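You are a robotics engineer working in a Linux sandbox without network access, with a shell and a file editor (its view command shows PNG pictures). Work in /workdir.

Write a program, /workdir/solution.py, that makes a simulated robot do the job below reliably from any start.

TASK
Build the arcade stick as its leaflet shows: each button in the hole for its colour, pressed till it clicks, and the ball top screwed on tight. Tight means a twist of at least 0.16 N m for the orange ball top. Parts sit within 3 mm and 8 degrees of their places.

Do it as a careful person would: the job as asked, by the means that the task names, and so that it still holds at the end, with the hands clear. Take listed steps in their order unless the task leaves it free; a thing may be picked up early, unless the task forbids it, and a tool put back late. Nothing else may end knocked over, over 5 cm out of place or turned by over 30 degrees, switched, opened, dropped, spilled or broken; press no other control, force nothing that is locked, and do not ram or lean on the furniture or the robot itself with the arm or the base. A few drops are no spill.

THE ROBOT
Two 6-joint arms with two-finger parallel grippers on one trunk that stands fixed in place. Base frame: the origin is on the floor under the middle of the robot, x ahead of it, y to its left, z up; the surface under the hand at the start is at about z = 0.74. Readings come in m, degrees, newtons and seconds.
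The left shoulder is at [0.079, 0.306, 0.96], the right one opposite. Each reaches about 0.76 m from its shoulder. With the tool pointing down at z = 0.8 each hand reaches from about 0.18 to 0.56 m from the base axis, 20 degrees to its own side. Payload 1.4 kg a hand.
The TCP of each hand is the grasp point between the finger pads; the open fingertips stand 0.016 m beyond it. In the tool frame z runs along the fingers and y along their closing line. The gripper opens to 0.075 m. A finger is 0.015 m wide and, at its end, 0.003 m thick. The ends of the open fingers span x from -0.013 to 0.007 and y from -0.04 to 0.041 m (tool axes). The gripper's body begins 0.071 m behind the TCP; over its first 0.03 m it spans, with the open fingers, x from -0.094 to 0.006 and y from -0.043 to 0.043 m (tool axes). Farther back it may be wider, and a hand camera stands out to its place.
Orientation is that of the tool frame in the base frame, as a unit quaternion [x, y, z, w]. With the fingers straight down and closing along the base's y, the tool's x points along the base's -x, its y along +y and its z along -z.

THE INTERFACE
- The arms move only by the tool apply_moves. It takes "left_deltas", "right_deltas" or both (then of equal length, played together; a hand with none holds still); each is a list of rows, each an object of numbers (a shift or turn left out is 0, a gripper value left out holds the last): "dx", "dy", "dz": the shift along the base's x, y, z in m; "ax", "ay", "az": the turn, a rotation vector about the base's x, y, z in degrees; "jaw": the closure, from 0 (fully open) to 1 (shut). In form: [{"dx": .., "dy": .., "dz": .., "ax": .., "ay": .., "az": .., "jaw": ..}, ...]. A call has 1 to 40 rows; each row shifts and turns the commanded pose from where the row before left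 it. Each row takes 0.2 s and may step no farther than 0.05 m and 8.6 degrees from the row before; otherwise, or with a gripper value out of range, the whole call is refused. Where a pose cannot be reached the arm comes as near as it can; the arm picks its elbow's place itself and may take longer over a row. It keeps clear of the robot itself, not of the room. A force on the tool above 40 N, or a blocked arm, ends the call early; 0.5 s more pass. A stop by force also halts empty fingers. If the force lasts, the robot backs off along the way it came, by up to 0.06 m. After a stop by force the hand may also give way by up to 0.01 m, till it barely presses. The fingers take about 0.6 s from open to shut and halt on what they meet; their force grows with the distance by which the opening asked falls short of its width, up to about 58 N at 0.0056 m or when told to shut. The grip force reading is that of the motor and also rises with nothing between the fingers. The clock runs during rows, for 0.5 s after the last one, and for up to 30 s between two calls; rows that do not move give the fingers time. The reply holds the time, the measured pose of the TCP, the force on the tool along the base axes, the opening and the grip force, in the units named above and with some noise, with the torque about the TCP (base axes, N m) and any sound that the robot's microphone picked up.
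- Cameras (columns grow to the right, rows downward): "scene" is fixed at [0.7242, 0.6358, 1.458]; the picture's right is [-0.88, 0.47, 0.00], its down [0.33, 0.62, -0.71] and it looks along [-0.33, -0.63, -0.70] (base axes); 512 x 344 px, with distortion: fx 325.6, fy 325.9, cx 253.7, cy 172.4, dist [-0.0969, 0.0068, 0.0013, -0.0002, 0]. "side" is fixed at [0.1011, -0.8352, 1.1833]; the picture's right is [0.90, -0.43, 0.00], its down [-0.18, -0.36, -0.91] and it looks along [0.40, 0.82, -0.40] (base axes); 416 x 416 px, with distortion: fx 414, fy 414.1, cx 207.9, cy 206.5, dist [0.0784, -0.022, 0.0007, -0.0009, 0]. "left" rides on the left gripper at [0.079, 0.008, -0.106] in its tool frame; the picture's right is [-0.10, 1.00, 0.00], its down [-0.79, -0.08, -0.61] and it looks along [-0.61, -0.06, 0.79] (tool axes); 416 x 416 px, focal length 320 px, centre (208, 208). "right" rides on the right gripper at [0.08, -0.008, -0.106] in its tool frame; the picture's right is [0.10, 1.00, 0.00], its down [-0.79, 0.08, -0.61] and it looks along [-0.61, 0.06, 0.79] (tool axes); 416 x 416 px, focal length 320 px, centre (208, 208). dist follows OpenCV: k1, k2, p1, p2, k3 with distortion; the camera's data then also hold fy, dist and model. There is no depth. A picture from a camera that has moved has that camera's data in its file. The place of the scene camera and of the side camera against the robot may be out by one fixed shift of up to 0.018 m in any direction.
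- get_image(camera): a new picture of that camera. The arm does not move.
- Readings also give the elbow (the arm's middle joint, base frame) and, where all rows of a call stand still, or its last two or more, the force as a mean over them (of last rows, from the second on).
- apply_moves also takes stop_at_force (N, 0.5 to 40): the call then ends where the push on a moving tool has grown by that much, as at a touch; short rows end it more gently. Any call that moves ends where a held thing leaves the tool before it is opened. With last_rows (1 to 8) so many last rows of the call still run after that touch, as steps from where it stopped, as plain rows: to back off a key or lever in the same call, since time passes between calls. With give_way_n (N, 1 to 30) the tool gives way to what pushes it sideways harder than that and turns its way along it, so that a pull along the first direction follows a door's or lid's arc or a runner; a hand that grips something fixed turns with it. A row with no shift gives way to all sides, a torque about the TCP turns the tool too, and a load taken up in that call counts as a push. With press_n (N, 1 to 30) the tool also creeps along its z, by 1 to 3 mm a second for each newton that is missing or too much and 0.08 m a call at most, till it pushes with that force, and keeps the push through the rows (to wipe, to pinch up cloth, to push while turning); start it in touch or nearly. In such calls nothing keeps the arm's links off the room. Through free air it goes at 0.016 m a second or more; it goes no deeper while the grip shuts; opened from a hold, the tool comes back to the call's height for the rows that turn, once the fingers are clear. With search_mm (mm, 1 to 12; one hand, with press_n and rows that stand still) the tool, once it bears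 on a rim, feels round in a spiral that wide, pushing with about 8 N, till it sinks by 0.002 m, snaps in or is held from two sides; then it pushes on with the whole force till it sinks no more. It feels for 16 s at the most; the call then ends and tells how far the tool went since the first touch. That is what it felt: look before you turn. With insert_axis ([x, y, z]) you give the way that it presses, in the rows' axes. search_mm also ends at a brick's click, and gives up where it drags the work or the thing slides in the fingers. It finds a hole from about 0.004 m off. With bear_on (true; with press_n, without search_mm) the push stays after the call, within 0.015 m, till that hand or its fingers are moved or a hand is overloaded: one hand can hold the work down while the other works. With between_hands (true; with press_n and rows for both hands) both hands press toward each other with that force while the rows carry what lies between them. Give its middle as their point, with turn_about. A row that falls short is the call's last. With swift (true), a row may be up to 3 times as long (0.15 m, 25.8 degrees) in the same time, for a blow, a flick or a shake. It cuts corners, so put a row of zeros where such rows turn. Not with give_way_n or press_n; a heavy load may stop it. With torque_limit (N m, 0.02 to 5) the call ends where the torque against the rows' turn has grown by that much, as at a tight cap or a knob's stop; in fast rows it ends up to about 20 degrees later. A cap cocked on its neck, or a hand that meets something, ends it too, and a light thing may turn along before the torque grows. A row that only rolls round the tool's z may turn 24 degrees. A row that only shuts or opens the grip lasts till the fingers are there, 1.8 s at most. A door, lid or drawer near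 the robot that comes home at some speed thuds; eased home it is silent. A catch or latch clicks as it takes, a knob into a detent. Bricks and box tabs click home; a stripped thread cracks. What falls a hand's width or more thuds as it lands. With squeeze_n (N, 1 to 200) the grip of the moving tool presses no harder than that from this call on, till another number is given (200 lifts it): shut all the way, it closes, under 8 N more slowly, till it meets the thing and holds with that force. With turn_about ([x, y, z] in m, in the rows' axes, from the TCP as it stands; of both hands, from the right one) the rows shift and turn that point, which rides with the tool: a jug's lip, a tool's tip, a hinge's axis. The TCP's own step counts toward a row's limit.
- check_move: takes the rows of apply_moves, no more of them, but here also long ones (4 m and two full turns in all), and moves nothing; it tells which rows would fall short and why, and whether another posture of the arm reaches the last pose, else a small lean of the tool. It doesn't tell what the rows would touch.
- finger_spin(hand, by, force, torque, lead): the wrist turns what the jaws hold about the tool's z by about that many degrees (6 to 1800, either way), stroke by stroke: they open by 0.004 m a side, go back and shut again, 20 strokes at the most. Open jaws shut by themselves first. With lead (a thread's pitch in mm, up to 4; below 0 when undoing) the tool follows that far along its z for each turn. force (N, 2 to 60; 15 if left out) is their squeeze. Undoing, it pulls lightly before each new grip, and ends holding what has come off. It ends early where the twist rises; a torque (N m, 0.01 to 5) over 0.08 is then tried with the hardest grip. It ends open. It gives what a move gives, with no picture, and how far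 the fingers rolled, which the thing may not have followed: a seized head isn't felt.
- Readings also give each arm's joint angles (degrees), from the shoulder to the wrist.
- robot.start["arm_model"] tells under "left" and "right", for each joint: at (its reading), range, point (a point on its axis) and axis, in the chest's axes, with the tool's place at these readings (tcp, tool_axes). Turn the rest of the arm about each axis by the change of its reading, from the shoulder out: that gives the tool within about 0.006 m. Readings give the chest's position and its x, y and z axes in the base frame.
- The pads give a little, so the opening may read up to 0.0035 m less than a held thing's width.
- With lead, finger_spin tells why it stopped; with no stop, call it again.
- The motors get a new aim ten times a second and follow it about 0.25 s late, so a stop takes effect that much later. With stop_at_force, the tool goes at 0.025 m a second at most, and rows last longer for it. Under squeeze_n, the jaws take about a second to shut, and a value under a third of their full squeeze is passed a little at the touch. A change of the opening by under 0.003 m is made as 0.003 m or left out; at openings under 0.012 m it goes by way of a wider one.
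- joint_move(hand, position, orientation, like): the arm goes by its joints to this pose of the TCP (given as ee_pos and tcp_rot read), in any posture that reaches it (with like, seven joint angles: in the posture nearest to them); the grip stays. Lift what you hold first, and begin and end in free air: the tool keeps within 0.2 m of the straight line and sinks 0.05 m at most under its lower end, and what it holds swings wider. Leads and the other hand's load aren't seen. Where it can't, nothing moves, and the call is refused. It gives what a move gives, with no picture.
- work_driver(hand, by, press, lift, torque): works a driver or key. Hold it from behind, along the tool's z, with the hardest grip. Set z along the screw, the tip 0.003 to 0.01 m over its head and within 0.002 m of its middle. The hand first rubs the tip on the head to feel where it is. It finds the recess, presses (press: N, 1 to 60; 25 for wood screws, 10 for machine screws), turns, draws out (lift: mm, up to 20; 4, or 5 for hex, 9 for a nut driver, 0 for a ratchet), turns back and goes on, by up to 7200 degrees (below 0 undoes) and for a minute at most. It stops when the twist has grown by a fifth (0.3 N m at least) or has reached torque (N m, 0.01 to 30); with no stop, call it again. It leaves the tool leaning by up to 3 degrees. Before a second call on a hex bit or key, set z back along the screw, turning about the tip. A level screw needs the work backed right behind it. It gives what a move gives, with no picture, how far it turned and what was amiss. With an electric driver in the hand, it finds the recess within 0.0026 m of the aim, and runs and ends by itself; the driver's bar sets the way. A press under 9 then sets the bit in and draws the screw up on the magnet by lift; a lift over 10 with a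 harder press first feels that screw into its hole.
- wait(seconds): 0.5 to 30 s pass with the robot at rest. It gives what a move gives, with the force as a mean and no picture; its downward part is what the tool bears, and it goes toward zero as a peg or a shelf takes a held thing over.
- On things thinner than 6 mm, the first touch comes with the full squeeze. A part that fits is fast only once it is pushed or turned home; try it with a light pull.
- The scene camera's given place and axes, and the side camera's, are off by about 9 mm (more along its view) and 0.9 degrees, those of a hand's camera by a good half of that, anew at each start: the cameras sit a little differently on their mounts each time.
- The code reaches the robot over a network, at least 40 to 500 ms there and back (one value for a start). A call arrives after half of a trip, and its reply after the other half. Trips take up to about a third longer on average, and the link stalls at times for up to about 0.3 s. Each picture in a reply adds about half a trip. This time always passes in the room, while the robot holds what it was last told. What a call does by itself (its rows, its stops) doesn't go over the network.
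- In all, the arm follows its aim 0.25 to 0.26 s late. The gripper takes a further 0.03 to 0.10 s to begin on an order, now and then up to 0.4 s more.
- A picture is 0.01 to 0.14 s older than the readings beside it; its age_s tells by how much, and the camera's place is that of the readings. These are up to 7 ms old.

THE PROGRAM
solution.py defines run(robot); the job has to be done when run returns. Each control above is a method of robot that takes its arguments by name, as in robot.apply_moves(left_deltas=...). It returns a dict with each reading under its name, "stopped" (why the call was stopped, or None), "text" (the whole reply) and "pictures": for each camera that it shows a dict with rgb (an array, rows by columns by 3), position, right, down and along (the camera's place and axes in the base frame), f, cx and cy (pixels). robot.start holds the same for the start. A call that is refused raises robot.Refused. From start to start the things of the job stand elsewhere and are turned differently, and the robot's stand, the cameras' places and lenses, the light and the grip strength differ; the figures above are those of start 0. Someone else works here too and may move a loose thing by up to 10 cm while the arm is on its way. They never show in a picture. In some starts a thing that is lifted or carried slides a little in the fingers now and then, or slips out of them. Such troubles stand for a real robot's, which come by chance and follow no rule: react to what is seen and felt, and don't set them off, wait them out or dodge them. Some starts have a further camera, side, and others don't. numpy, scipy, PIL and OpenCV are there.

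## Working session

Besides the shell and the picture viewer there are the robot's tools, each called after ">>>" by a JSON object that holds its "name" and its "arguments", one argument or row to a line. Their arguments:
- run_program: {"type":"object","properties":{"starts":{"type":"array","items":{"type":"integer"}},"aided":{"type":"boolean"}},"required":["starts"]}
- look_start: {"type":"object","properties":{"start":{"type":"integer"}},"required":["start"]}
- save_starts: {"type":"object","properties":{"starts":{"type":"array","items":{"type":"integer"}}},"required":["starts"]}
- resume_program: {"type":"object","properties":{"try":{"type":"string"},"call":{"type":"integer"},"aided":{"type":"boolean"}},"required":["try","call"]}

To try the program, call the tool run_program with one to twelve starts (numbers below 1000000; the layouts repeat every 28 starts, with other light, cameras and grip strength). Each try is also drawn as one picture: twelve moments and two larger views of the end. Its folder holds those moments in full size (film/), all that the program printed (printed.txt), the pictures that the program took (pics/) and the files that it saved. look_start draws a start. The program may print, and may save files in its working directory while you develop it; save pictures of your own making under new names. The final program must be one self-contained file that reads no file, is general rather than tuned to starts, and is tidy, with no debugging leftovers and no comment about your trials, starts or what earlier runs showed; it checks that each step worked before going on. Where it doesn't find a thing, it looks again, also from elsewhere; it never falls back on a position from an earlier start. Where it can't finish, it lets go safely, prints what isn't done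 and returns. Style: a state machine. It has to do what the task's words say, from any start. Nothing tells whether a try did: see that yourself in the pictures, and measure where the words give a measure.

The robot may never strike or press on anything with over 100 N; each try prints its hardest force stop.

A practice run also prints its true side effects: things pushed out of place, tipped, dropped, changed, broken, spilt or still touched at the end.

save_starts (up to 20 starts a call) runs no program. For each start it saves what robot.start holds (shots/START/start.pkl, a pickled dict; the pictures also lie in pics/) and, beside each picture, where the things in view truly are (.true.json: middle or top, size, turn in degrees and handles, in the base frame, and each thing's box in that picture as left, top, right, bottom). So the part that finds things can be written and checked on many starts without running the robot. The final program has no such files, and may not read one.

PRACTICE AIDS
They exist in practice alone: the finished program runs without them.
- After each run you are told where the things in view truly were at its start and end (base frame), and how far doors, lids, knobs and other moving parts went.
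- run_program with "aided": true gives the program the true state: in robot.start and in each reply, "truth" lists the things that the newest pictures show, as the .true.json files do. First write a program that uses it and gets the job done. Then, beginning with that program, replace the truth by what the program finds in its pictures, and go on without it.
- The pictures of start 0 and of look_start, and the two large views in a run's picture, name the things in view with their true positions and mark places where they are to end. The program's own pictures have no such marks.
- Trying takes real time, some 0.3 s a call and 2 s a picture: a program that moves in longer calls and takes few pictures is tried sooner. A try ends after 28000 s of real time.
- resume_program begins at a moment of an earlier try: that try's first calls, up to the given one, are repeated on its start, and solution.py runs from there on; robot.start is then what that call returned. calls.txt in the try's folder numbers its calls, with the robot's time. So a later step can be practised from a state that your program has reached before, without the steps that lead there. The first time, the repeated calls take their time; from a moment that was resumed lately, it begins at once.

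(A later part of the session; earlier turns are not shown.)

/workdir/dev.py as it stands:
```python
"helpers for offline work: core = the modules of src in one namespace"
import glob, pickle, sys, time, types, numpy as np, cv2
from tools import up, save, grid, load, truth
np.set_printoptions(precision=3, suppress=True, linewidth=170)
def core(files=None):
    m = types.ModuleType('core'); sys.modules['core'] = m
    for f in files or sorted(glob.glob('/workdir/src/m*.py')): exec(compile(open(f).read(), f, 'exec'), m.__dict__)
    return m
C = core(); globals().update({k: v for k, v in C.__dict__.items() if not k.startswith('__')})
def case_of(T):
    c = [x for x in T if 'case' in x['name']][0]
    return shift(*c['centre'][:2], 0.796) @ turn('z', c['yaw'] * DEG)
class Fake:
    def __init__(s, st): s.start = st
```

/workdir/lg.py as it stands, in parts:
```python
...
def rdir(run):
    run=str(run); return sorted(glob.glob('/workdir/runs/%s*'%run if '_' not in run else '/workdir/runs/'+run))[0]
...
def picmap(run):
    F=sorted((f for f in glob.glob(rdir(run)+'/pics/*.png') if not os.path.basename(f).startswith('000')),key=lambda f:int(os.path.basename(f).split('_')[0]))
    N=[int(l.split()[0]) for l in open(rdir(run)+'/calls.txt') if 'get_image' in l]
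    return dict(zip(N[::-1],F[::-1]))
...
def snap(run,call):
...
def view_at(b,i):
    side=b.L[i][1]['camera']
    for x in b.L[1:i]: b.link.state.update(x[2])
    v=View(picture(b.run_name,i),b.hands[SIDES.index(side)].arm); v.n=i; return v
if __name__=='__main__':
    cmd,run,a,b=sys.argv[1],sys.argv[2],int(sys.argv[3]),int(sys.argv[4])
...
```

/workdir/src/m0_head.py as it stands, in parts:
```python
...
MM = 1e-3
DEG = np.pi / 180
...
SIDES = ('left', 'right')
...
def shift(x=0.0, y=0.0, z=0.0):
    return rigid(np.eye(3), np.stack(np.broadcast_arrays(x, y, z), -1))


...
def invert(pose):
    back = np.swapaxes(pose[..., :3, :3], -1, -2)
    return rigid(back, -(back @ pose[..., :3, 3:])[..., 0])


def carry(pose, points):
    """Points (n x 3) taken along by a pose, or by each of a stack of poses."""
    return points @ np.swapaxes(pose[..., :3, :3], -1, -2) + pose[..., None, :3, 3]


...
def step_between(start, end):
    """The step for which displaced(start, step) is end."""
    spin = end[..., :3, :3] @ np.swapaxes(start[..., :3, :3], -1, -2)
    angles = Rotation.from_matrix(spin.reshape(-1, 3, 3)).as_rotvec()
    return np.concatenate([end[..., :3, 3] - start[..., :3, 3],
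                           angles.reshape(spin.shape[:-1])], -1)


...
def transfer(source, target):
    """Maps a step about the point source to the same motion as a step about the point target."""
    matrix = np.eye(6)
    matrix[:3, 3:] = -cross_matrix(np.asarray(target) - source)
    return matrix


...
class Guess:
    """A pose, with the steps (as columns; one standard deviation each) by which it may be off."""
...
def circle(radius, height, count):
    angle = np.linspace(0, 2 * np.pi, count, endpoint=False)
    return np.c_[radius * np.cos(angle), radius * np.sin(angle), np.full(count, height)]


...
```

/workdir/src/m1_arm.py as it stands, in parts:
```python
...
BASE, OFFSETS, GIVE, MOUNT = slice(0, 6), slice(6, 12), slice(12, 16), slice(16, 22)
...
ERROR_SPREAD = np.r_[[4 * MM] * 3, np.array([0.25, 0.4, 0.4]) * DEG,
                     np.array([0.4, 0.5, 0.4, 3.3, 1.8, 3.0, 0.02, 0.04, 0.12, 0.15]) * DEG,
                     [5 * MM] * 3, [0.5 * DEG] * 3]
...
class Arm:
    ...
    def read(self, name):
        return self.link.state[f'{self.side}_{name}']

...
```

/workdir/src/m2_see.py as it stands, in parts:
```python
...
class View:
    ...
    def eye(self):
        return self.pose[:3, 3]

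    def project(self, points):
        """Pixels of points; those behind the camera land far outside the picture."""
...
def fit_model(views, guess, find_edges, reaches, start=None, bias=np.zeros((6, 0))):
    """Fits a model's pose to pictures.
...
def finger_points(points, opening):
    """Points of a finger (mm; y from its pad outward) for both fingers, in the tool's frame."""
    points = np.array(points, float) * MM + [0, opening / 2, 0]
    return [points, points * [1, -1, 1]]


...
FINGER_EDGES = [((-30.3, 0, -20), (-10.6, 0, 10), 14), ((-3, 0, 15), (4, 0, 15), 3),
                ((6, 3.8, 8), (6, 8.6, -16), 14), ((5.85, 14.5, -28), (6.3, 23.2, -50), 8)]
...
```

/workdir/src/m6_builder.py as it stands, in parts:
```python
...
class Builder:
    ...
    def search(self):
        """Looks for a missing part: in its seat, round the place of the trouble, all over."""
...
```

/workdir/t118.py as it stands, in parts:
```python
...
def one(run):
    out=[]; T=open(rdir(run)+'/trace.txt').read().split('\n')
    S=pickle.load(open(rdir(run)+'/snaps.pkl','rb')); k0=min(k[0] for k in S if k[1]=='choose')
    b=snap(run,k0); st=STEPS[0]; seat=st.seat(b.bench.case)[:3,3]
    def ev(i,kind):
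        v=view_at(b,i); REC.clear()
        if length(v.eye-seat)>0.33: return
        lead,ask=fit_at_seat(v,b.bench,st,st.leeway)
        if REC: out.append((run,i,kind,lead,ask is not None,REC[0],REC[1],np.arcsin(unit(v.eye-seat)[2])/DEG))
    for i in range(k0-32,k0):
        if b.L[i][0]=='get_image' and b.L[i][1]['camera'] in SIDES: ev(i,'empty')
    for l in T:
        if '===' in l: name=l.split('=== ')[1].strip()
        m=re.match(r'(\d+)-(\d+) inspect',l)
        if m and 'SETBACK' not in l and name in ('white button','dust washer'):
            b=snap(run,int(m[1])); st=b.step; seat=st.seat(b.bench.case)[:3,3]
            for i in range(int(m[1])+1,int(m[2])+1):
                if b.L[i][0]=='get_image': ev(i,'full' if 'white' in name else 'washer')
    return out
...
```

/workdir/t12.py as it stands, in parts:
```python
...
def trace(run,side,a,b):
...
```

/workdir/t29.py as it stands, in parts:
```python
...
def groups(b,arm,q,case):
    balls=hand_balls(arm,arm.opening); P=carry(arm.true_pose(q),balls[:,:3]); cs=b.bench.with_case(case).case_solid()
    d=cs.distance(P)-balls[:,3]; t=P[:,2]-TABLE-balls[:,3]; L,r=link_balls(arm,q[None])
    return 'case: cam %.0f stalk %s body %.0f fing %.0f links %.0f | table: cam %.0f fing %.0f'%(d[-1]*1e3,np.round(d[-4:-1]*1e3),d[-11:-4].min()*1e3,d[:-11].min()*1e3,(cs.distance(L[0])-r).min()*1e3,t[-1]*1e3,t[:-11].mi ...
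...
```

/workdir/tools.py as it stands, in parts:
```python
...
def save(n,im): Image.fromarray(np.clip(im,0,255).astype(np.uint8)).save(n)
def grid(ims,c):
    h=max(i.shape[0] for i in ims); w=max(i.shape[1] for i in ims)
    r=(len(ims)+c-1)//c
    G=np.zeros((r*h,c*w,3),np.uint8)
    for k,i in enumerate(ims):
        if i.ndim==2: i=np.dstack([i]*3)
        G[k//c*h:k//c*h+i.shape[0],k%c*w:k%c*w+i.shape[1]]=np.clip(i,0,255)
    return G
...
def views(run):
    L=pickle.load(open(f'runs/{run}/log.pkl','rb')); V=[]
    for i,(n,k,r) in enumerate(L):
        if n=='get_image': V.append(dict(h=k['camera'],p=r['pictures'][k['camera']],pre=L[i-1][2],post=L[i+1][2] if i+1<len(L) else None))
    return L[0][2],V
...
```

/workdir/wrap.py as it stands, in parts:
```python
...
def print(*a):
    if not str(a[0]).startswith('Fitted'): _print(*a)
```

```bash
cd /workdir && cat src/m2_see.py
```

```text
# ---------------------------------------------------------------------------------------------
# Pictures, and fitting models to them

BY_HAND, BY_THING = 1, 2       # marks for what is hidden in a picture


def camera_pose(picture):
    axes = np.transpose([picture['right'], picture['down'], picture['along']])
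    return rigid(Rotation.from_matrix(axes).as_matrix(), picture['position'])


class View:
    """A picture with the pose of its camera; from a hand camera, also with the arm's state."""

    def __init__(self, picture, arm=None):
        self.raw, self.gains = np.asarray(picture['rgb']), np.ones(3)
        self.size = np.array(self.raw.shape[1::-1])
        self.focal = np.array([picture['f'], picture.get('fy', picture['f'])])
        self.centre = np.array([picture['cx'], picture['cy']]) - 0.5
        self.distortion = np.array(picture.get('dist', np.zeros(5)), float)
        self.pose, self.arm = camera_pose(picture), arm
        self.hidden, self.field = np.zeros(self.raw.shape[:2], np.uint8), None
        if arm:
            reading = shift(*-arm.picture_offset) @ self.pose @ invert(arm.given_mount)
            self.q, self.opening = arm.chain.inverse(reading), arm.opening
            self.relocate()

    def relocate(self):
        """Takes the camera's pose and colour balance from its arm, and masks the hand."""
        self.pose, self.gains = self.arm.camera(self.q), self.arm.gains
        self.hidden[:] = 0
        self.hide((carry(self.tool, piece) for piece in hand_pieces(self.opening)), BY_HAND)

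    @property
    def rgb(self):
        return cv2.transform(np.float32(self.raw), np.diag(self.gains))

    @property
    def grey(self):
        return cv2.transform(np.float32(self.raw), np.full((1, 3), 1 / 3))

    @property
    def tool(self):
        return self.pose @ invert(self.arm.mount())

    @property
    def eye(self):
        return self.pose[:3, 3]

    def project(self, points):
        """Pixels of points; those behind the camera land far outside the picture."""
        local = (points - self.eye) @ self.pose[:3, :3]
        flat = local[..., :2] / np.maximum(local[..., 2:], 0.2 * length(local)[..., None])
        if self.distortion.any():
            k1, k2, p1, p2, k3 = self.distortion
            x, y = flat[..., 0], flat[..., 1]
            r = np.minimum(x * x + y * y, 1.5)
            gain = 1 + r * (k1 + r * (k2 + r * k3))
            flat = np.stack([x * gain + 2 * p1 * x * y + p2 * (r + 2 * x * x),
                             y * gain + 2 * p2 * x * y + p1 * (r + 2 * y * y)], -1)
        return flat * self.focal + self.centre

    def rays(self, pixels):
        matrix = np.array([[self.focal[0], 0, self.centre[0]], [0, self.focal[1], self.centre[1]],
                           [0, 0, 1]])
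        flat = cv2.undistortPoints(np.reshape(pixels, (-1, 1, 2)).astype(float), matrix,
                                   self.distortion)[:, 0]
        return unit(np.c_[flat, np.ones(len(flat))] @ self.pose[:3, :3].T)

    def on_level(self, pixels, height):
        rays = self.rays(pixels)
        return self.eye + rays * (height - self.eye[2]) / np.minimum(rays[:, 2:], -1e-3)

    def hide(self, pieces, mark):
        """Masks the outlines of convex pieces."""
        for piece in pieces:
            hull = cv2.convexHull(np.rint(self.project(piece) * 8).astype(np.int32))
            cv2.fillConvexPoly(self.hidden, hull, mark, shift=3)

    def without(self, pieces):
        """The same view with further pieces masked."""
        view = copy.copy(self)
        view.hidden = self.hidden.copy()
        view.hide(pieces, BY_THING)
        return view

    def frames(self, pixels, margin):
        return ((pixels >= margin) & (pixels <= self.size - 1 - margin)).all(-1)

    def shows(self, pixels, margin, mark=BY_HAND):
        """Whether pixels lie in the picture and clear of what is masked, from that mark on."""
        mask = cv2.dilate(self.hidden, np.ones((2 * margin + 1, 2 * margin + 1), np.uint8))
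        u, v = np.moveaxis(np.rint(np.clip(pixels, 0, self.size - 1)).astype(int), -1, 0)
        return self.frames(pixels, margin) & (mask[v, u] < mark)


def sample(image, pixels, smooth=cv2.INTER_CUBIC):
    """The image at an array (n x m x 2) of pixels."""
    return cv2.remap(image, pixels.astype(np.float32), None, smooth,
                     borderMode=cv2.BORDER_REPLICATE)


def profiles(image, pixels, normals, offsets):
    """The image across edges, at offsets along their normals, averaged a little along the edges."""
    across = pixels[:, None] + offsets[..., None] * normals[:, None]
    along = (normals[:, ::-1] * [1, -1])[:, None]
    return sum(sample(image, across + k * along) for k in (-1, 0, 1)) / 3


def peaks(score, offsets):
    """For each row of scores, the index of its peak and the offset there, between the steps."""
    index = np.clip(score.argmax(1), 1, len(offsets) - 2)
    before, at, after = (score[np.arange(len(index)), index + k] for k in (-1, 0, 1))
    fraction = np.clip(0.5 * (before - after) / np.minimum(before - 2 * at + after, -1e-9), -1, 1)
    return index, offsets[index] + fraction * (offsets[1] - offsets[0])


def best_of(results, count):
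    """Of pairs of a score and a pose, the poses with the highest scores."""
    return [pose for _, pose in sorted(results, key=lambda result: -result[0])[:count]]


def normals_of(view, points, tangents):
    """Pixels of points on lines, and the lines' normals in the picture."""
    pixels = view.project(points)
    along = unit(view.project(points + 1e-4 * tangents) - pixels)
    return pixels, along[:, ::-1] * [1, -1]


@dataclass
class Edges:
    """Model points, the pixels where their edges were found, and how many were looked for."""
    points: np.ndarray
    pixels: np.ndarray
    normals: np.ndarray
    sought: int


@dataclass
class Fit(Guess):
    seen: np.ndarray       # the pose as it looks, with the picture's bias
    matched: int
    sought: int
    surprise: float        # how many standard deviations the pose lies from the guess
    score: float = 0.0

    @property
    def share(self):
        return self.matched / max(self.sought, 1)

    @property
    def merit(self):
        return self.score - 0.004 * self.surprise ** 2


def fit_model(views, guess, find_edges, reaches, start=None, bias=np.zeros((6, 0))):
    """Fits a model's pose to pictures.

    find_edges(view, pose, reach) looks for the model's edges within so many pixels; it begins
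    at start, if that is given. The columns of bias are steps by which the model may seem off.
    """
    pose, doubt = guess.pose if start is None else start, np.c_[guess.doubt, bias]
    count, scales = doubt.shape[1], np.r_[[1 / MM] * 3, [0.5 / DEG] * 3]
    x = np.linalg.lstsq(np.vstack([doubt * scales[:, None], 0.1 * np.eye(count)]),
                        np.r_[step_between(guess.pose, pose) * scales, np.zeros(count)], None)[0]
    for reach in reaches:
        found = [(view, find_edges(view, pose, reach)) for view in views]
        for scale in (reach / 2, reach / 4, max(reach / 8, 0.35)):
            trials = displaced(guess.pose, (x + 1e-3 * np.eye(count + 1, count, -1)) @ doubt.T)
            misses = np.concatenate([((view.project(carry(trials, edges.points)) - edges.pixels)
                                      * edges.normals).sum(-1) for view, edges in found], 1)
            miss, slope = misses[0], (misses[1:] - misses[0]) / 1e-3
            weighted = slope / (1 + (miss / scale) ** 2) / max(scale, 0.6) ** 2
            information = weighted @ slope.T + np.eye(count)
            x = x - np.linalg.solve(information, weighted @ miss + x)
        pose = displaced(guess.pose, doubt @ x)
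    own = guess.doubt.shape[1]
    return Fit(displaced(guess.pose, guess.doubt @ x[:own]),
               guess.doubt @ np.linalg.cholesky(np.linalg.inv(information)[:own, :own]), pose,
               int((abs(miss) < 0.8).sum()), sum(edges.sought for _, edges in found), length(x))


# -- the fingers

def finger_points(points, opening):
    """Points of a finger (mm; y from its pad outward) for both fingers, in the tool's frame."""
    points = np.array(points, float) * MM + [0, opening / 2, 0]
    return [points, points * [1, -1, 1]]


def hand_pieces(opening):
    """Convex pieces that cover the hand as its camera sees it."""
    tip = [(6, 0, 15.5), (-6, 0, 15.5), (6, 3, 15), (-6, 3, 15), (-10.6, 0, 10), (6, 8.6, -16),
           (6, 0, -16), (-30.3, 0, -20)]
    root = [(6, 8.6, -16), (6, 0, -16), (-30.3, 0, -20), (6, 14.5, -28), (6, 24, -50),
            (6, 32, -72), (6, -2, -72), (-65, 0, -72)]
    body = box_corners((-94, -60, -100), (6, 60, -62)) * MM
    return finger_points(tip, opening) + finger_points(root, opening) + [body]


FINGER_EDGES = [((-30.3, 0, -20), (-10.6, 0, 10), 14), ((-3, 0, 15), (4, 0, 15), 3),
                ((6, 3.8, 8), (6, 8.6, -16), 14), ((5.85, 14.5, -28), (6.3, 23.2, -50), 8)]


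def find_finger_edges(view, pose, reach):
    """The outline of the dark fingers against what is brighter."""
    local = np.vstack([np.linspace(a, b, n) for a, b, n in FINGER_EDGES])
    tangents = np.vstack([np.tile(unit(np.subtract(b, a)), (n, 1)) for a, b, n in FINGER_EDGES])
    points = np.vstack(finger_points(local, view.opening))
    tangents = np.vstack([tangents, tangents * [-1, 1, -1]])
    pixels, normals = normals_of(view, carry(pose, points), tangents @ pose[:3, :3].T)
    offsets = np.arange(-reach - 1, reach + 1.01, 0.25)
    values = profiles(view.grey, pixels, normals, offsets)
    rise = values[:, 8:] - values[:, :-8]
    _, offset = peaks(rise, offsets[4:-4])
    good = rise.max(1) > 8
    return Edges(points[good], (pixels + offset[:, None] * normals)[good], normals[good], len(good))


# -- the case

def case_lines():
    """Points along the light lines printed on the case, with their tangents and widths."""
    rows = []
    for (x, y), radius in RINGS:
        angle = np.linspace(0, 2 * np.pi, int(radius / (0.6 * MM)), endpoint=False)
        c, s, zero = np.cos(angle), np.sin(angle), 0 * angle
        rows.append(np.c_[x + radius * c, y + radius * s, zero, -s, c, zero, zero + 1.2 * MM])
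    for first, last, y, width in STRIPES:
        rows.append([(x, y, 0, 1, 0, 0, width)
                     for x in np.arange(first + 5 * MM, last - 4 * MM, 9 * MM)])
    rows = np.vstack(rows)
    return rows[:, :3], rows[:, 3:6], rows[:, 6]


CASE_LINES = case_lines()
WIDE_DOUBT = columns(*[15 * MM] * 3, *[4 * DEG] * 3)


def find_case_lines(view, pose, reach):
    points, tangents, widths = CASE_LINES
    places, tangents = carry(pose, points), tangents @ pose[:3, :3].T
    pixels, normals = normals_of(view, places, tangents)
    sideways = view.project(places + np.cross(tangents, pose[:3, 2]) * widths[:, None] / 2) - pixels
    half = np.maximum(abs((sideways * normals).sum(1)), 1.0)
    seen = view.shows(pixels, margin=4)
    if not seen.any():
        return Edges(points[seen], pixels[seen], normals[seen], 0)
    points, pixels, normals, half = points[seen], pixels[seen], normals[seen], half[seen, None]
    offsets, grey = np.arange(-reach - 0.5, reach + 0.51, 0.5), view.grey
    a, b, c, d = (profiles(grey, pixels, normals, offsets + k)
                  for k in (-half - 0.8, -half + 0.8, half - 0.8, half + 0.8))
    contrast = np.minimum(b - a, c - d) / (np.maximum(a, d) + 8)
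    clearness = np.minimum(contrast, 0.6) + 0.05 * contrast
    best, _ = peaks(clearness - 0.1 * abs(offsets) / reach, offsets)
    near = abs(offsets - offsets[best, None]) <= 1.5
    index, offset = peaks((b - a + c - d) * near, offsets)
    good = contrast[np.arange(len(index)), index] > 0.1
    return Edges(points[good], (pixels + offset[:, None] * normals)[good], normals[good], len(good))


def ridge_image(view):
    """High where the picture has thin, light lines."""
    light = cv2.GaussianBlur(np.log(view.grey + 8), (0, 0), 0.7)
    ridges = np.minimum(light - cv2.morphologyEx(light, cv2.MORPH_OPEN, np.ones((7, 7))), 0.5)
    return ridges * (view.hidden == 0)


def lock_on_case(view, guess):
    """Tries poses of the case within the doubt; returns those whose rings best meet light lines."""
    ridges = ridge_image(view)
    ridges = cv2.GaussianBlur(ridges, (0, 0), 2) - cv2.GaussianBlur(ridges, (0, 0), 8)
    slide, pad = 20, 64
    ridges = np.pad(cv2.resize(ridges, None, fx=0.5, fy=0.5, interpolation=cv2.INTER_AREA), pad)
    windows = np.lib.stride_tricks.sliding_window_view(ridges, (2 * slide + 1,) * 2)
    points = CASE_LINES[0][CASE_LINES[2] < 2 * MM][::2]
    draws = np.random.default_rng(0).normal(size=(120, guess.doubt.shape[1])) * 1.3
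    results = []
    for pose in displaced(guess.pose, np.vstack([0 * draws[0], draws]) @ guess.doubt.T):
        pixels = view.project(carry(pose, points))
        corner = np.rint(pixels / 2 - 0.25).astype(int) + pad - slide
        keep = ((corner >= 0) & (corner < windows.shape[1::-1])).all(1)
        if keep.sum() < 20:
            continue
        score = windows[corner[keep, 1], corner[keep, 0]].sum(0)
        v, u = np.unravel_index(score.argmax(), score.shape)
        middle = pixels[keep].mean(0)
        old, new = view.rays([middle, middle + 2 * np.array([u - slide, v - slide])])
        swing = transfer(view.eye, pose[:3, 3])[:, 3:] @ np.cross(old, new)
        results.append((score.max(), displaced(pose, swing)))
    return best_of(results, 3)


@dataclass
class Sighting:
    """The camera's pose against the case, with its covariance, at some joint readings."""
    q: np.ndarray
    camera: np.ndarray
    noise: np.ndarray


def fit_case(view, case):
    """The case as a hand's view shows it, where it is expected within the guess; or None."""
    origin = case.pose[:3, 3]
    guess = case.widened(transfer(view.eye, origin) @ view.arm.doubt(view.q))
    middle = view.on_level(view.centre, origin[2])[0]
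    blur = np.linalg.norm((transfer(origin, middle) @ guess.doubt)[:3])
    if blur < 3 * MM:
        fits = [fit_model([view], guess, find_case_lines, (6, 4, 3, 2, 2))]
    else:
        fits = [fit_model([view], Guess(start, WIDE_DOUBT), find_case_lines, (6, 5, 4, 3, 2, 2))
                for start in lock_on_case(view, guess)]
    return max(fits, key=lambda fit: fit.matched, default=None)


def sight_case(view, case):
    """Measures the camera against the case, which is expected within the guess; or None."""
    fit = fit_case(view, case)
    if fit is not None:
        fit = fit_model([view], Guess(fit.pose, WIDE_DOUBT), find_case_lines, (2, 2, 2))
    if fit is None or fit.matched < 70 or fit.share < 0.65:
        return None
    doubt = np.c_[transfer(fit.pose[:3, 3], view.eye) @ fit.doubt, view.arm.play(view.q)]
    return Sighting(view.q, invert(fit.pose) @ view.pose, doubt @ doubt.T)


def fit_fingers(arm, views):
    """Measures the camera's pose on the tool from the outline of the fingers."""
    for view in views:
        view.pose = arm.given_mount
    doubt = transfer(arm.given_mount[:3, 3], np.zeros(3)) * ERROR_SPREAD[MOUNT] * 2
    reaches = 20, 14, 8, 5, 3, 2, 2
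    fits = [fit_model(views, Guess(shift(*start), doubt), find_finger_edges, reaches)
            for start in np.vstack([np.zeros(3), np.eye(3), -np.eye(3)]) * 5 * MM]
    fit = max(fits, key=lambda fit: fit.matched)
    for view in views:
        view.relocate()
    if fit.share < 0.3:
        return None
    mount = invert(fit.pose) @ arm.given_mount
    doubt = np.c_[fit.doubt * np.sqrt(len(views)), columns(*[0.1 * MM] * 3, 0, 0, 0)]
    doubt = transfer(np.zeros(3), mount[:3, 3]) @ doubt
    return mount, np.linalg.inv(np.linalg.cholesky(doubt @ doubt.T))
```

```bash
cd /workdir && export OMP_NUM_THREADS=1 && cat > t120.py <<'E'
from lg import *
import re
def cal_views(run):
    "for each arm, the views that calibrate gives to fit_fingers"
    T=open(rdir(run)+'/trace.txt').read(); a,e=map(int,re.search(r'(\d+)-(\d+) calibrate',T).groups())
    b=snap(run,e); out={}
    for side in SIDES:
        idx=[i for i in range(1,e+1) if b.L[i][0]=='get_image' and b.L[i][1]['camera']==side]
        close=[i for i in idx if i>a]; early=[i for i in idx if i<=a]
        out[side]=([view_at(b,i) for i in close+early[::4]])
    return b,out
def starts(arm,views):
    for view in views: view.pose=arm.given_mount
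    doubt=transfer(arm.given_mount[:3,3],np.zeros(3))*ERROR_SPREAD[MOUNT]*2
    return [fit_model(views,Guess(shift(*s),doubt),find_finger_edges,(20,14,8,5,3,2,2)) for s in np.vstack([np.zeros(3),np.eye(3),-np.eye(3)])*5*MM]
if __name__=='__main__':
    b,V=cal_views(sys.argv[1]); arm=b.hands[SIDES.index(sys.argv[2])].arm; views=V[sys.argv[2]]
    F=starts(arm,views)
    for f in F:
        s=step_between(arm.given_mount,invert(f.pose)@arm.given_mount); print(f.matched,f.sought,(s[:3]*1e3).round(1),(s[3:]/DEG).round(2),round(f.surprise,1))
    f=max(F,key=lambda f:f.matched); ims=[]
    local=np.vstack([np.linspace(a,b_,n) for a,b_,n in FINGER_EDGES])
    for v in views[:8]:
        im=(255*(v.raw/255.)**0.7).astype(np.uint8)
        for u in v.project(carry(f.pose,np.vstack(finger_points(local,v.opening)))): cv2.circle(im,tuple(np.rint(u*8).astype(int)),8,(255,0,255),-1,shift=3)
        ims.append(im[120:])
    save('v/a.png',grid(ims,4))
E
python3 t120.py 050_start222 right
```

```text
654 858 [  4.4   1.6 -13.2] [ 0.08 -0.13 -0.25] 1.4
653 858 [  4.4   1.6 -13.2] [ 0.08 -0.13 -0.26] 1.7
654 858 [  4.4   1.6 -13.2] [ 0.07 -0.13 -0.27] 1.6
652 858 [  4.4   1.6 -13.2] [ 0.08 -0.13 -0.26] 1.0
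652 858 [  4.4   1.6 -13.2] [ 0.08 -0.13 -0.26] 1.4
653 858 [  4.4   1.6 -13.2] [ 0.08 -0.13 -0.25] 1.5
653 858 [  4.4   1.6 -13.2] [ 0.08 -0.13 -0.26] 1.9
```

View /workdir/v/a.png

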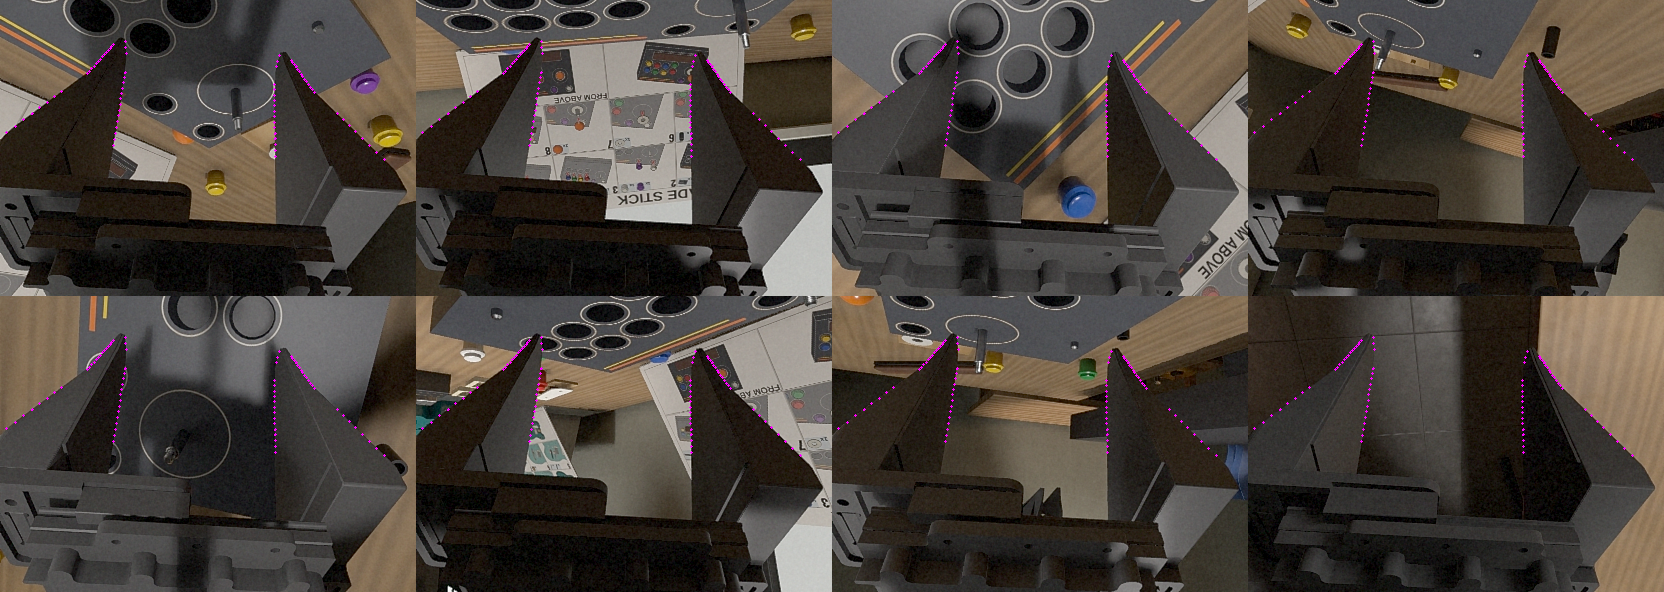

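```bash
cd /workdir && cat src/m1_arm.py
```

```text
# ---------------------------------------------------------------------------------------------
# The arms: kinematics, calibration and motion

LEAST_BEND = 14 * DEG      # with a straighter elbow, the arm does not come to rest


class Chain:
    """The nominal kinematics of an arm. Points in the arm's plane are complex: reach + i height."""

    def __init__(self, start, side):
        model = start['arm_model'][side]
        joints = [0, 1, 3, 4, 5, 6]
        chest = rigid(np.transpose(start['chest axes']), start['chest position'])
        points = carry(chest, np.array(model['point'])[joints])
        sense = np.array([-np.sign(model['axis'][0][2]), 1, 1, 1, 1, 1])
        at = np.array(model['at'])[joints] * sense * DEG
        axis = chest[:3, :3] @ model['axis'][5]
        wrist = points[4] + axis * ((points[5] - points[4]) @ axis)
        self.limits = np.sort(np.array(model['range'])[joints].T * sense * DEG, axis=0)
        self.base = points[0] * [1, 1, 0]
        flat = carry(turn('z', at[0]), np.vstack([points[1:4], wrist]) - self.base) @ [1, 0, 1j]
        self.shoulder = flat[0]
        self.links = np.diff(flat) * np.exp(1j * np.cumsum(at[1:4]))
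        self.straight = np.angle(self.links[1] / self.links[0])    # the elbow's angle at full reach
        self.span = abs(self.links[:2]).sum()
        self.first_pose = chest @ rigid(np.transpose(model['tool_axes']), model['tcp'])
        self.hand = -carry(invert(self.first_pose), wrist[None])[0]

    def flat_joints(self, q):
        """The elbow, the forearm's end and the wrist's middle in the arm's plane."""
        return self.shoulder + np.cumsum(self.links * np.exp(-1j * np.cumsum(q[..., 1:4], -1)), -1)

    def joint_places(self, q):
        flat, heading = self.flat_joints(q), -q[..., :1]
        return self.base + np.stack([flat.real * np.cos(heading), flat.real * np.sin(heading),
                                     flat.imag], -1)

    def forward(self, q):
        return (rigid(np.eye(3), self.joint_places(q)[..., 2, :]) @ turn('z', -q[..., 0])
                @ turn('y', q[..., 1:4].sum(-1) - np.pi) @ turn('x', q[..., 4] - np.pi / 2)
                @ turn('z', q[..., 5]) @ FINGERS_DOWN @ shift(*self.hand))

    def inverse(self, pose, least_bend=0.0):
        """The joint angles for a pose; out of reach, those with the elbow at its least bend."""
        wrist = pose[..., :3, 3] - pose[..., :3, :3] @ self.hand - self.base
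        q1 = -np.arctan2(wrist[..., 1], wrist[..., 0])
        m = turn('z', q1) @ pose @ FINGERS_DOWN
        total = np.arctan2(m[..., 0, 2], m[..., 2, 2]) + np.pi
        q5 = np.pi / 2 - np.arcsin(np.clip(m[..., 1, 2], -1, 1))
        q6 = np.arctan2(m[..., 1, 0], m[..., 1, 1])
        upper, fore, last = self.links
        span = length(wrist[..., :2]) + 1j * wrist[..., 2] - last * np.exp(-1j * total)
        span = span - self.shoulder
        bend = (abs(span) ** 2 - abs(upper) ** 2 - abs(fore) ** 2) / (2 * abs(upper * fore))
        q3 = self.straight + np.arccos(np.clip(bend, -1, np.cos(least_bend)))
        q2 = np.angle((upper + fore * np.exp(-1j * q3)) / span)
        return np.stack([q1, q2, q3, total - q2 - q3, q5, q6], -1)

    def fold(self, q):
        """The share of its full span that the arm loses by the bend of its elbow."""
        return 1 - np.cos((q[..., 2] - self.straight) / 2)

    def refolded(self, q, fold):
        """The joint angles with another fold, which moves the hand along the line of the arm."""
        upper, fore = abs(self.links[:2]) / self.span
        change = self.straight + 2 * np.arccos(1 - fold) - q[..., 2]
        return q + change[..., None] * [0, -fore, 1, -upper, 0, 0]

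    def slack(self, q):
        """How far the joints are from their limits, and the elbow from being nearly straight."""
        to_limits = np.minimum(q - self.limits[0], self.limits[1] - q).min(-1)
        return np.minimum(to_limits, (q[..., 2] - self.straight - LEAST_BEND) / 2)

    def gravity(self, q):
        """Rough torques (N m) of the arm's weight on its joints 2 to 5."""
        elbow, forearm, wrist = np.moveaxis(self.flat_joints(q).real, -1, 0)
        lean, roll = q[..., 1:4].sum(-1), q[..., 4]
        hand = wrist + 0.069 * np.sin(lean) * np.sin(roll)
        joints = [self.shoulder.real, elbow, forearm]
        masses = [(1.0, (joints[0] + elbow) / 2), (0.9, (elbow + forearm) / 2),
                  (0.4, (forearm + wrist) / 2), (1.05, hand)]
        torques = [sum(m * (r - joints[k]) for m, r in masses[k:]) for k in range(3)]
        return 9.81 * np.stack(torques + [-1.05 * 0.069 * np.cos(lean) * np.cos(roll)], -1)


# What lies between an arm's readings and its true pose: a step of its base, offsets of its six
# joints, the give of joints 2 to 5 per N m, and a step of its camera on the tool.
BASE, OFFSETS, GIVE, MOUNT = slice(0, 6), slice(6, 12), slice(12, 16), slice(16, 22)
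ERROR_MEAN = np.r_[0, 0, 0, 0, -0.9 * DEG, 0, np.zeros(6),
                   np.array([0.05, 0.02, 0.33, 0.65]) * DEG, np.zeros(6)]
ERROR_SPREAD = np.r_[[4 * MM] * 3, np.array([0.25, 0.4, 0.4]) * DEG,
                     np.array([0.4, 0.5, 0.4, 3.3, 1.8, 3.0, 0.02, 0.04, 0.12, 0.15]) * DEG,
                     [5 * MM] * 3, [0.5 * DEG] * 3]
UNMODELLED = np.r_[[0.4 * MM] * 3, [0.07 * DEG] * 3]
BACKLASH = 0.1 * DEG
CAMERA_PLACES = {'left': (0.0795, 0.0078, -0.1063), 'right': (0.0795, -0.0078, -0.1063)}
STIFFNESS = np.array([80, 80, 80, 10, 10, 10])   # of the joints' servos, N m per radian


class Arm:
    """One arm. Poses are true ones unless they are called readings."""

    def __init__(self, link, side):
        self.link, self.side = link, side
        self.chain = Chain(link.state, side)
        camera = camera_pose(link.state['pictures'][side])
        on_tool = invert(self.chain.first_pose) @ camera
        self.given_mount = rigid(on_tool[:3, :3], CAMERA_PLACES[side])
        # The pictures give the camera's place with a small, fixed offset against the readings.
        self.picture_offset = (camera - self.chain.first_pose @ self.given_mount)[:3, 3]
        self.pivot = tool_pose(self.chain.base + [0.29, 0, 0.8], 0, 0)
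        self.errors, self.error_spread = ERROR_MEAN.copy(), np.diag(ERROR_SPREAD)
        self.sightings, self.finger_fit, self.calibrated = [], None, False
        self.gains = np.ones(3)        # for the camera's red, green and blue
        self.command, self.in_step = self.reading, False
        self.shunned = []      # poses of the tool at which something has gone wrong

    # -- the error model

    def bent(self, q, errors):
        give = errors[..., GIVE] * self.chain.gravity(q)
        return q + errors[..., OFFSETS] + np.pad(give, [(0, 0)] * (give.ndim - 1) + [(1, 1)])

    def base_pose(self, errors):
        """The arm's base, which is set so that the tool is about right at the pivot."""
        there = self.chain.forward(self.bent(self.chain.inverse(self.pivot), errors))
        return (displaced(rigid(np.eye(3), self.pivot[:3, 3]), errors[..., BASE])
                @ rigid(np.eye(3), -there[..., :3, 3]))

    def strain(self, q, base):
        """The shift of the base along the arm, as a share of its span. The elbow has to make up
        for it, so the hand stays short of its readings as the elbow gets straight."""
        end = self.chain.joint_places(q)[..., 1, :]
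        moved = (base[..., :3, :3] @ end[..., None])[..., 0] + base[..., :3, 3]
        along = unit(end - self.chain.base - self.chain.shoulder.imag * UP)
        return 0.9 * abs(((moved - end) * along).sum(-1)) / self.chain.span

    def true_pose(self, q, errors=None, strained=1.0):
        errors = self.errors if errors is None else errors
        base, q = self.base_pose(errors), self.bent(q, errors)
        fold = self.chain.fold(q)
        fold = fold + strained * self.strain(q, base) ** 2 / (4 * np.maximum(fold, 0.005))
        return base @ self.chain.forward(self.chain.refolded(q, fold))

    def joints_for(self, pose):
        """The joint readings at which the tool truly has the pose."""
        base = self.base_pose(self.errors)
        wanted = self.chain.inverse(invert(base) @ pose)
        fold, strain = self.chain.fold(wanted), self.strain(wanted, base)
        fold = (fold + np.sqrt(np.maximum(fold ** 2 - strain ** 2, 0))) / 2
        wanted = self.chain.refolded(wanted, fold)
        q = wanted - self.errors[OFFSETS]
        for _ in range(2):
            q = q + wanted - self.bent(q, self.errors)
        return q

    def slack(self, q):
        bent = self.bent(q, self.errors)
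        farthest = 2 * np.arccos(1 - self.strain(bent, self.base_pose(self.errors)) / 2)
        bend = bent[..., 2] - self.chain.straight - np.maximum(farthest, 10 * DEG)
        return np.minimum(self.chain.slack(q), bend / 2)

    def mount(self, errors=None):
        return displaced(self.given_mount, (self.errors if errors is None else errors)[..., MOUNT])

    def camera(self, q, errors=None):
        return self.true_pose(q, errors) @ self.mount(errors)

    def play(self, q):
        """Steps of the camera (as columns) that the error model cannot foresee."""
        camera, tool = self.camera(q)[:3, 3], self.true_pose(q)[:3, 3]
        stretch = np.r_[self.true_pose(q, strained=1.25)[:3, 3] - tool, 0, 0, 0]
        return np.c_[transfer(tool, camera) * UNMODELLED, stretch,
                     transfer(self.chain.base, camera)[:, 5] * BACKLASH]

    def doubt(self, q):
        """Steps of the camera (as columns) that span all that is unknown about its pose."""
        trials = self.camera(q, self.errors + 0.1 * self.error_spread.T)
        return np.c_[10 * step_between(self.camera(q), trials).T, self.play(q)]

    def calibrate(self, case, case_spread):
        """Fits the errors to the sightings of case and fingers; returns the case's pose."""
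        q = np.array([s.q for s in self.sightings])
        seen = case @ np.array([s.camera for s in self.sightings])
        weights = np.array([np.linalg.inv(np.linalg.cholesky(s.noise)) for s in self.sightings])
        spread = np.r_[ERROR_SPREAD, case_spread]
        mean = np.r_[ERROR_MEAN, np.zeros(6)]

        def misfits(x):
            x = x * spread + mean
            moved = displaced(case, x[:, None, 22:]) @ invert(case) @ seen
            steps = step_between(moved, self.camera(q, x[:, None, :22]))
            steps = (weights @ steps[..., None])[..., 0]
            if self.finger_fit is None:
                return steps
            mount, weight = self.finger_fit
            fingers = step_between(mount, self.mount(x[:, :22])) @ weight.T
            return np.concatenate([steps, fingers[:, None]], 1)

        x = np.zeros(len(mean))
        for tolerance in (1e4, 1e4, 100, 30, 30, 30):
            trials = misfits(x + 1e-3 * np.eye(len(x) + 1, len(x), -1))
            trust = 1 / np.sqrt(1 + (trials[0] ** 2).sum(-1, keepdims=True) / tolerance)
            slope = ((trials[1:] - trials[0]) * trust / 1e-3).reshape(len(x), -1)
            information = slope @ slope.T + np.eye(len(x))
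            x = x - np.linalg.solve(information, slope @ (trials[0] * trust).ravel() + x)
        self.errors = (x * spread + mean)[:22]
        self.error_spread = ERROR_SPREAD[:, None] * np.linalg.cholesky(
            np.linalg.inv(information)[:22, :22])
        self.misfits = length(trials[0])
        self.calibrated = (self.misfits < 4).sum() > max(5, 0.7 * len(self.misfits))
        return displaced(case, x[22:] * case_spread)

    # -- readings

    def read(self, name):
        return self.link.state[f'{self.side}_{name}']

    @property
    def reading(self):
        return rigid(Rotation.from_quat(self.read('tcp_rot')).as_matrix(), self.read('ee_pos'))

    @property
    def q(self):
        return self.chain.inverse(self.reading)

    @property
    def pose(self):
        return self.true_pose(self.q)

    @property
    def opening(self):
        return self.read('gripper_width')

    # -- motion

    def rows(self, steps, opening=None, **options):
        """Plays steps of the commanded pose; returns why they were stopped, if they were.

        The robot rounds each row, so what is lost in one is made up in the next.
        """
        rows, wanted, command = [], self.command, self.command
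        for step in steps:
            wanted = displaced(wanted, step)
            reachable = self.chain.forward(self.chain.inverse(wanted, LEAST_BEND))
            row = np.rint(step_between(command, reachable) / ROW_UNITS / ROW_GRAIN) * ROW_GRAIN
            command = displaced(command, row * ROW_UNITS)
            rows.append(dict(zip(('dx', 'dy', 'dz', 'ax', 'ay', 'az'), row.round(4).tolist())))
        if opening is not None:
            rows[0]['jaw'] = float(np.clip(1 - opening / FULL_OPENING, 0, 1))
        for first in range(0, len(rows), 40):
            reply = self.link.call('apply_moves', **{f'{self.side}_deltas': rows[first:first + 40]},
                                   **options)
            stopped = reply['stopped'] or 'out of reach' in reply['text'] and 'falls short'
            if stopped:
                self.command, self.in_step = self.reading, False
                return stopped
        self.command = command
        return None

    def get_in_step(self):
        """In free air, makes the robot's commanded pose and the one kept here the same again."""
        if not self.in_step:
            self.command = self.reading
            self.link.call('joint_move', hand=self.side, position=self.read('ee_pos'),
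                           orientation=self.read('tcp_rot'), like=self.read('joint angles'))
            self.in_step = True

    def follow(self, path, stride=40 * MM, swing=7 * DEG, **options):
        """Goes through the joint readings of the path."""
        steps, last = [], self.command
        for pose in self.chain.forward(np.atleast_2d(path)):
            step = step_between(last, pose)
            count = int(max(length(step[:3]) / stride, length(step[3:]) / swing)) + 1
            steps += [step / count] * count
            last = pose
        return self.rows(steps, **options)

    def go(self, pose, **options):
        """Commands a pose nearby; friction leaves the tool a little short of it."""
        return self.follow(self.joints_for(pose), **options)

    def descend(self, pose, up=UP, **options):
        """Goes on down slowly, first on to the line that leads up from the pose. The tool keeps
        its lag, so it ends at the pose."""
        step = step_between(self.reading, self.chain.forward(self.joints_for(pose)))
        count = max(int(abs(step[2]) / (2.5 * MM)), 1) + 1
        level = step - np.r_[up * step[2] / up[2], 0, 0, 0]
        early = min(count, int(max(length(level[:3]) / (2 * MM), length(level[3:]) / DEG)) + 1)
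        steps = [(step - level) / count + level * (k < early) / early for k in range(count)]
        return self.rows(steps, **options)

    def bear(self, poses, forces, **options):
        """Goes through poses at which the tool is held up, and pushes there with the forces."""
        q = self.joints_for(poses)
        nudged = self.chain.forward(q[:, None] + 1e-4 * np.eye(6))[..., :3, 3]
        levers = (nudged - self.chain.forward(q)[:, None, :3, 3]) / 1e-4
        torques = (levers @ np.asarray(forces)[..., None])[..., 0]
        return self.follow(q + torques / STIFFNESS, **options)

    def grip(self, opening, **options):
        """Works the fingers where the tool is, with no pull left in the joints."""
        lag = step_between(self.command, self.reading)
        count = int(max(length(lag[:3]) / (30 * MM), length(lag[3:]) / (7 * DEG))) + 1
        self.rows([lag / count] * count)
        return self.rows([np.zeros(6)], opening=opening, **options)


ROW_UNITS = np.array([1, 1, 1, DEG, DEG, DEG])
ROW_GRAIN = np.repeat([1e-4, 0.01], 3)
FULL_OPENING = 75 * MM


class Link:
    """The robot, with its newest readings and what its microphone has picked up."""

    def __init__(self, robot):
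        self.robot, self.state, self.sounds = robot, dict(robot.start), []

    def call(self, name, **arguments):
        reply = getattr(self.robot, name)(**arguments)
        self.state.update(reply)
        if reply.get('heard'):
            self.sounds.append(str(reply['heard']))
        return reply
```

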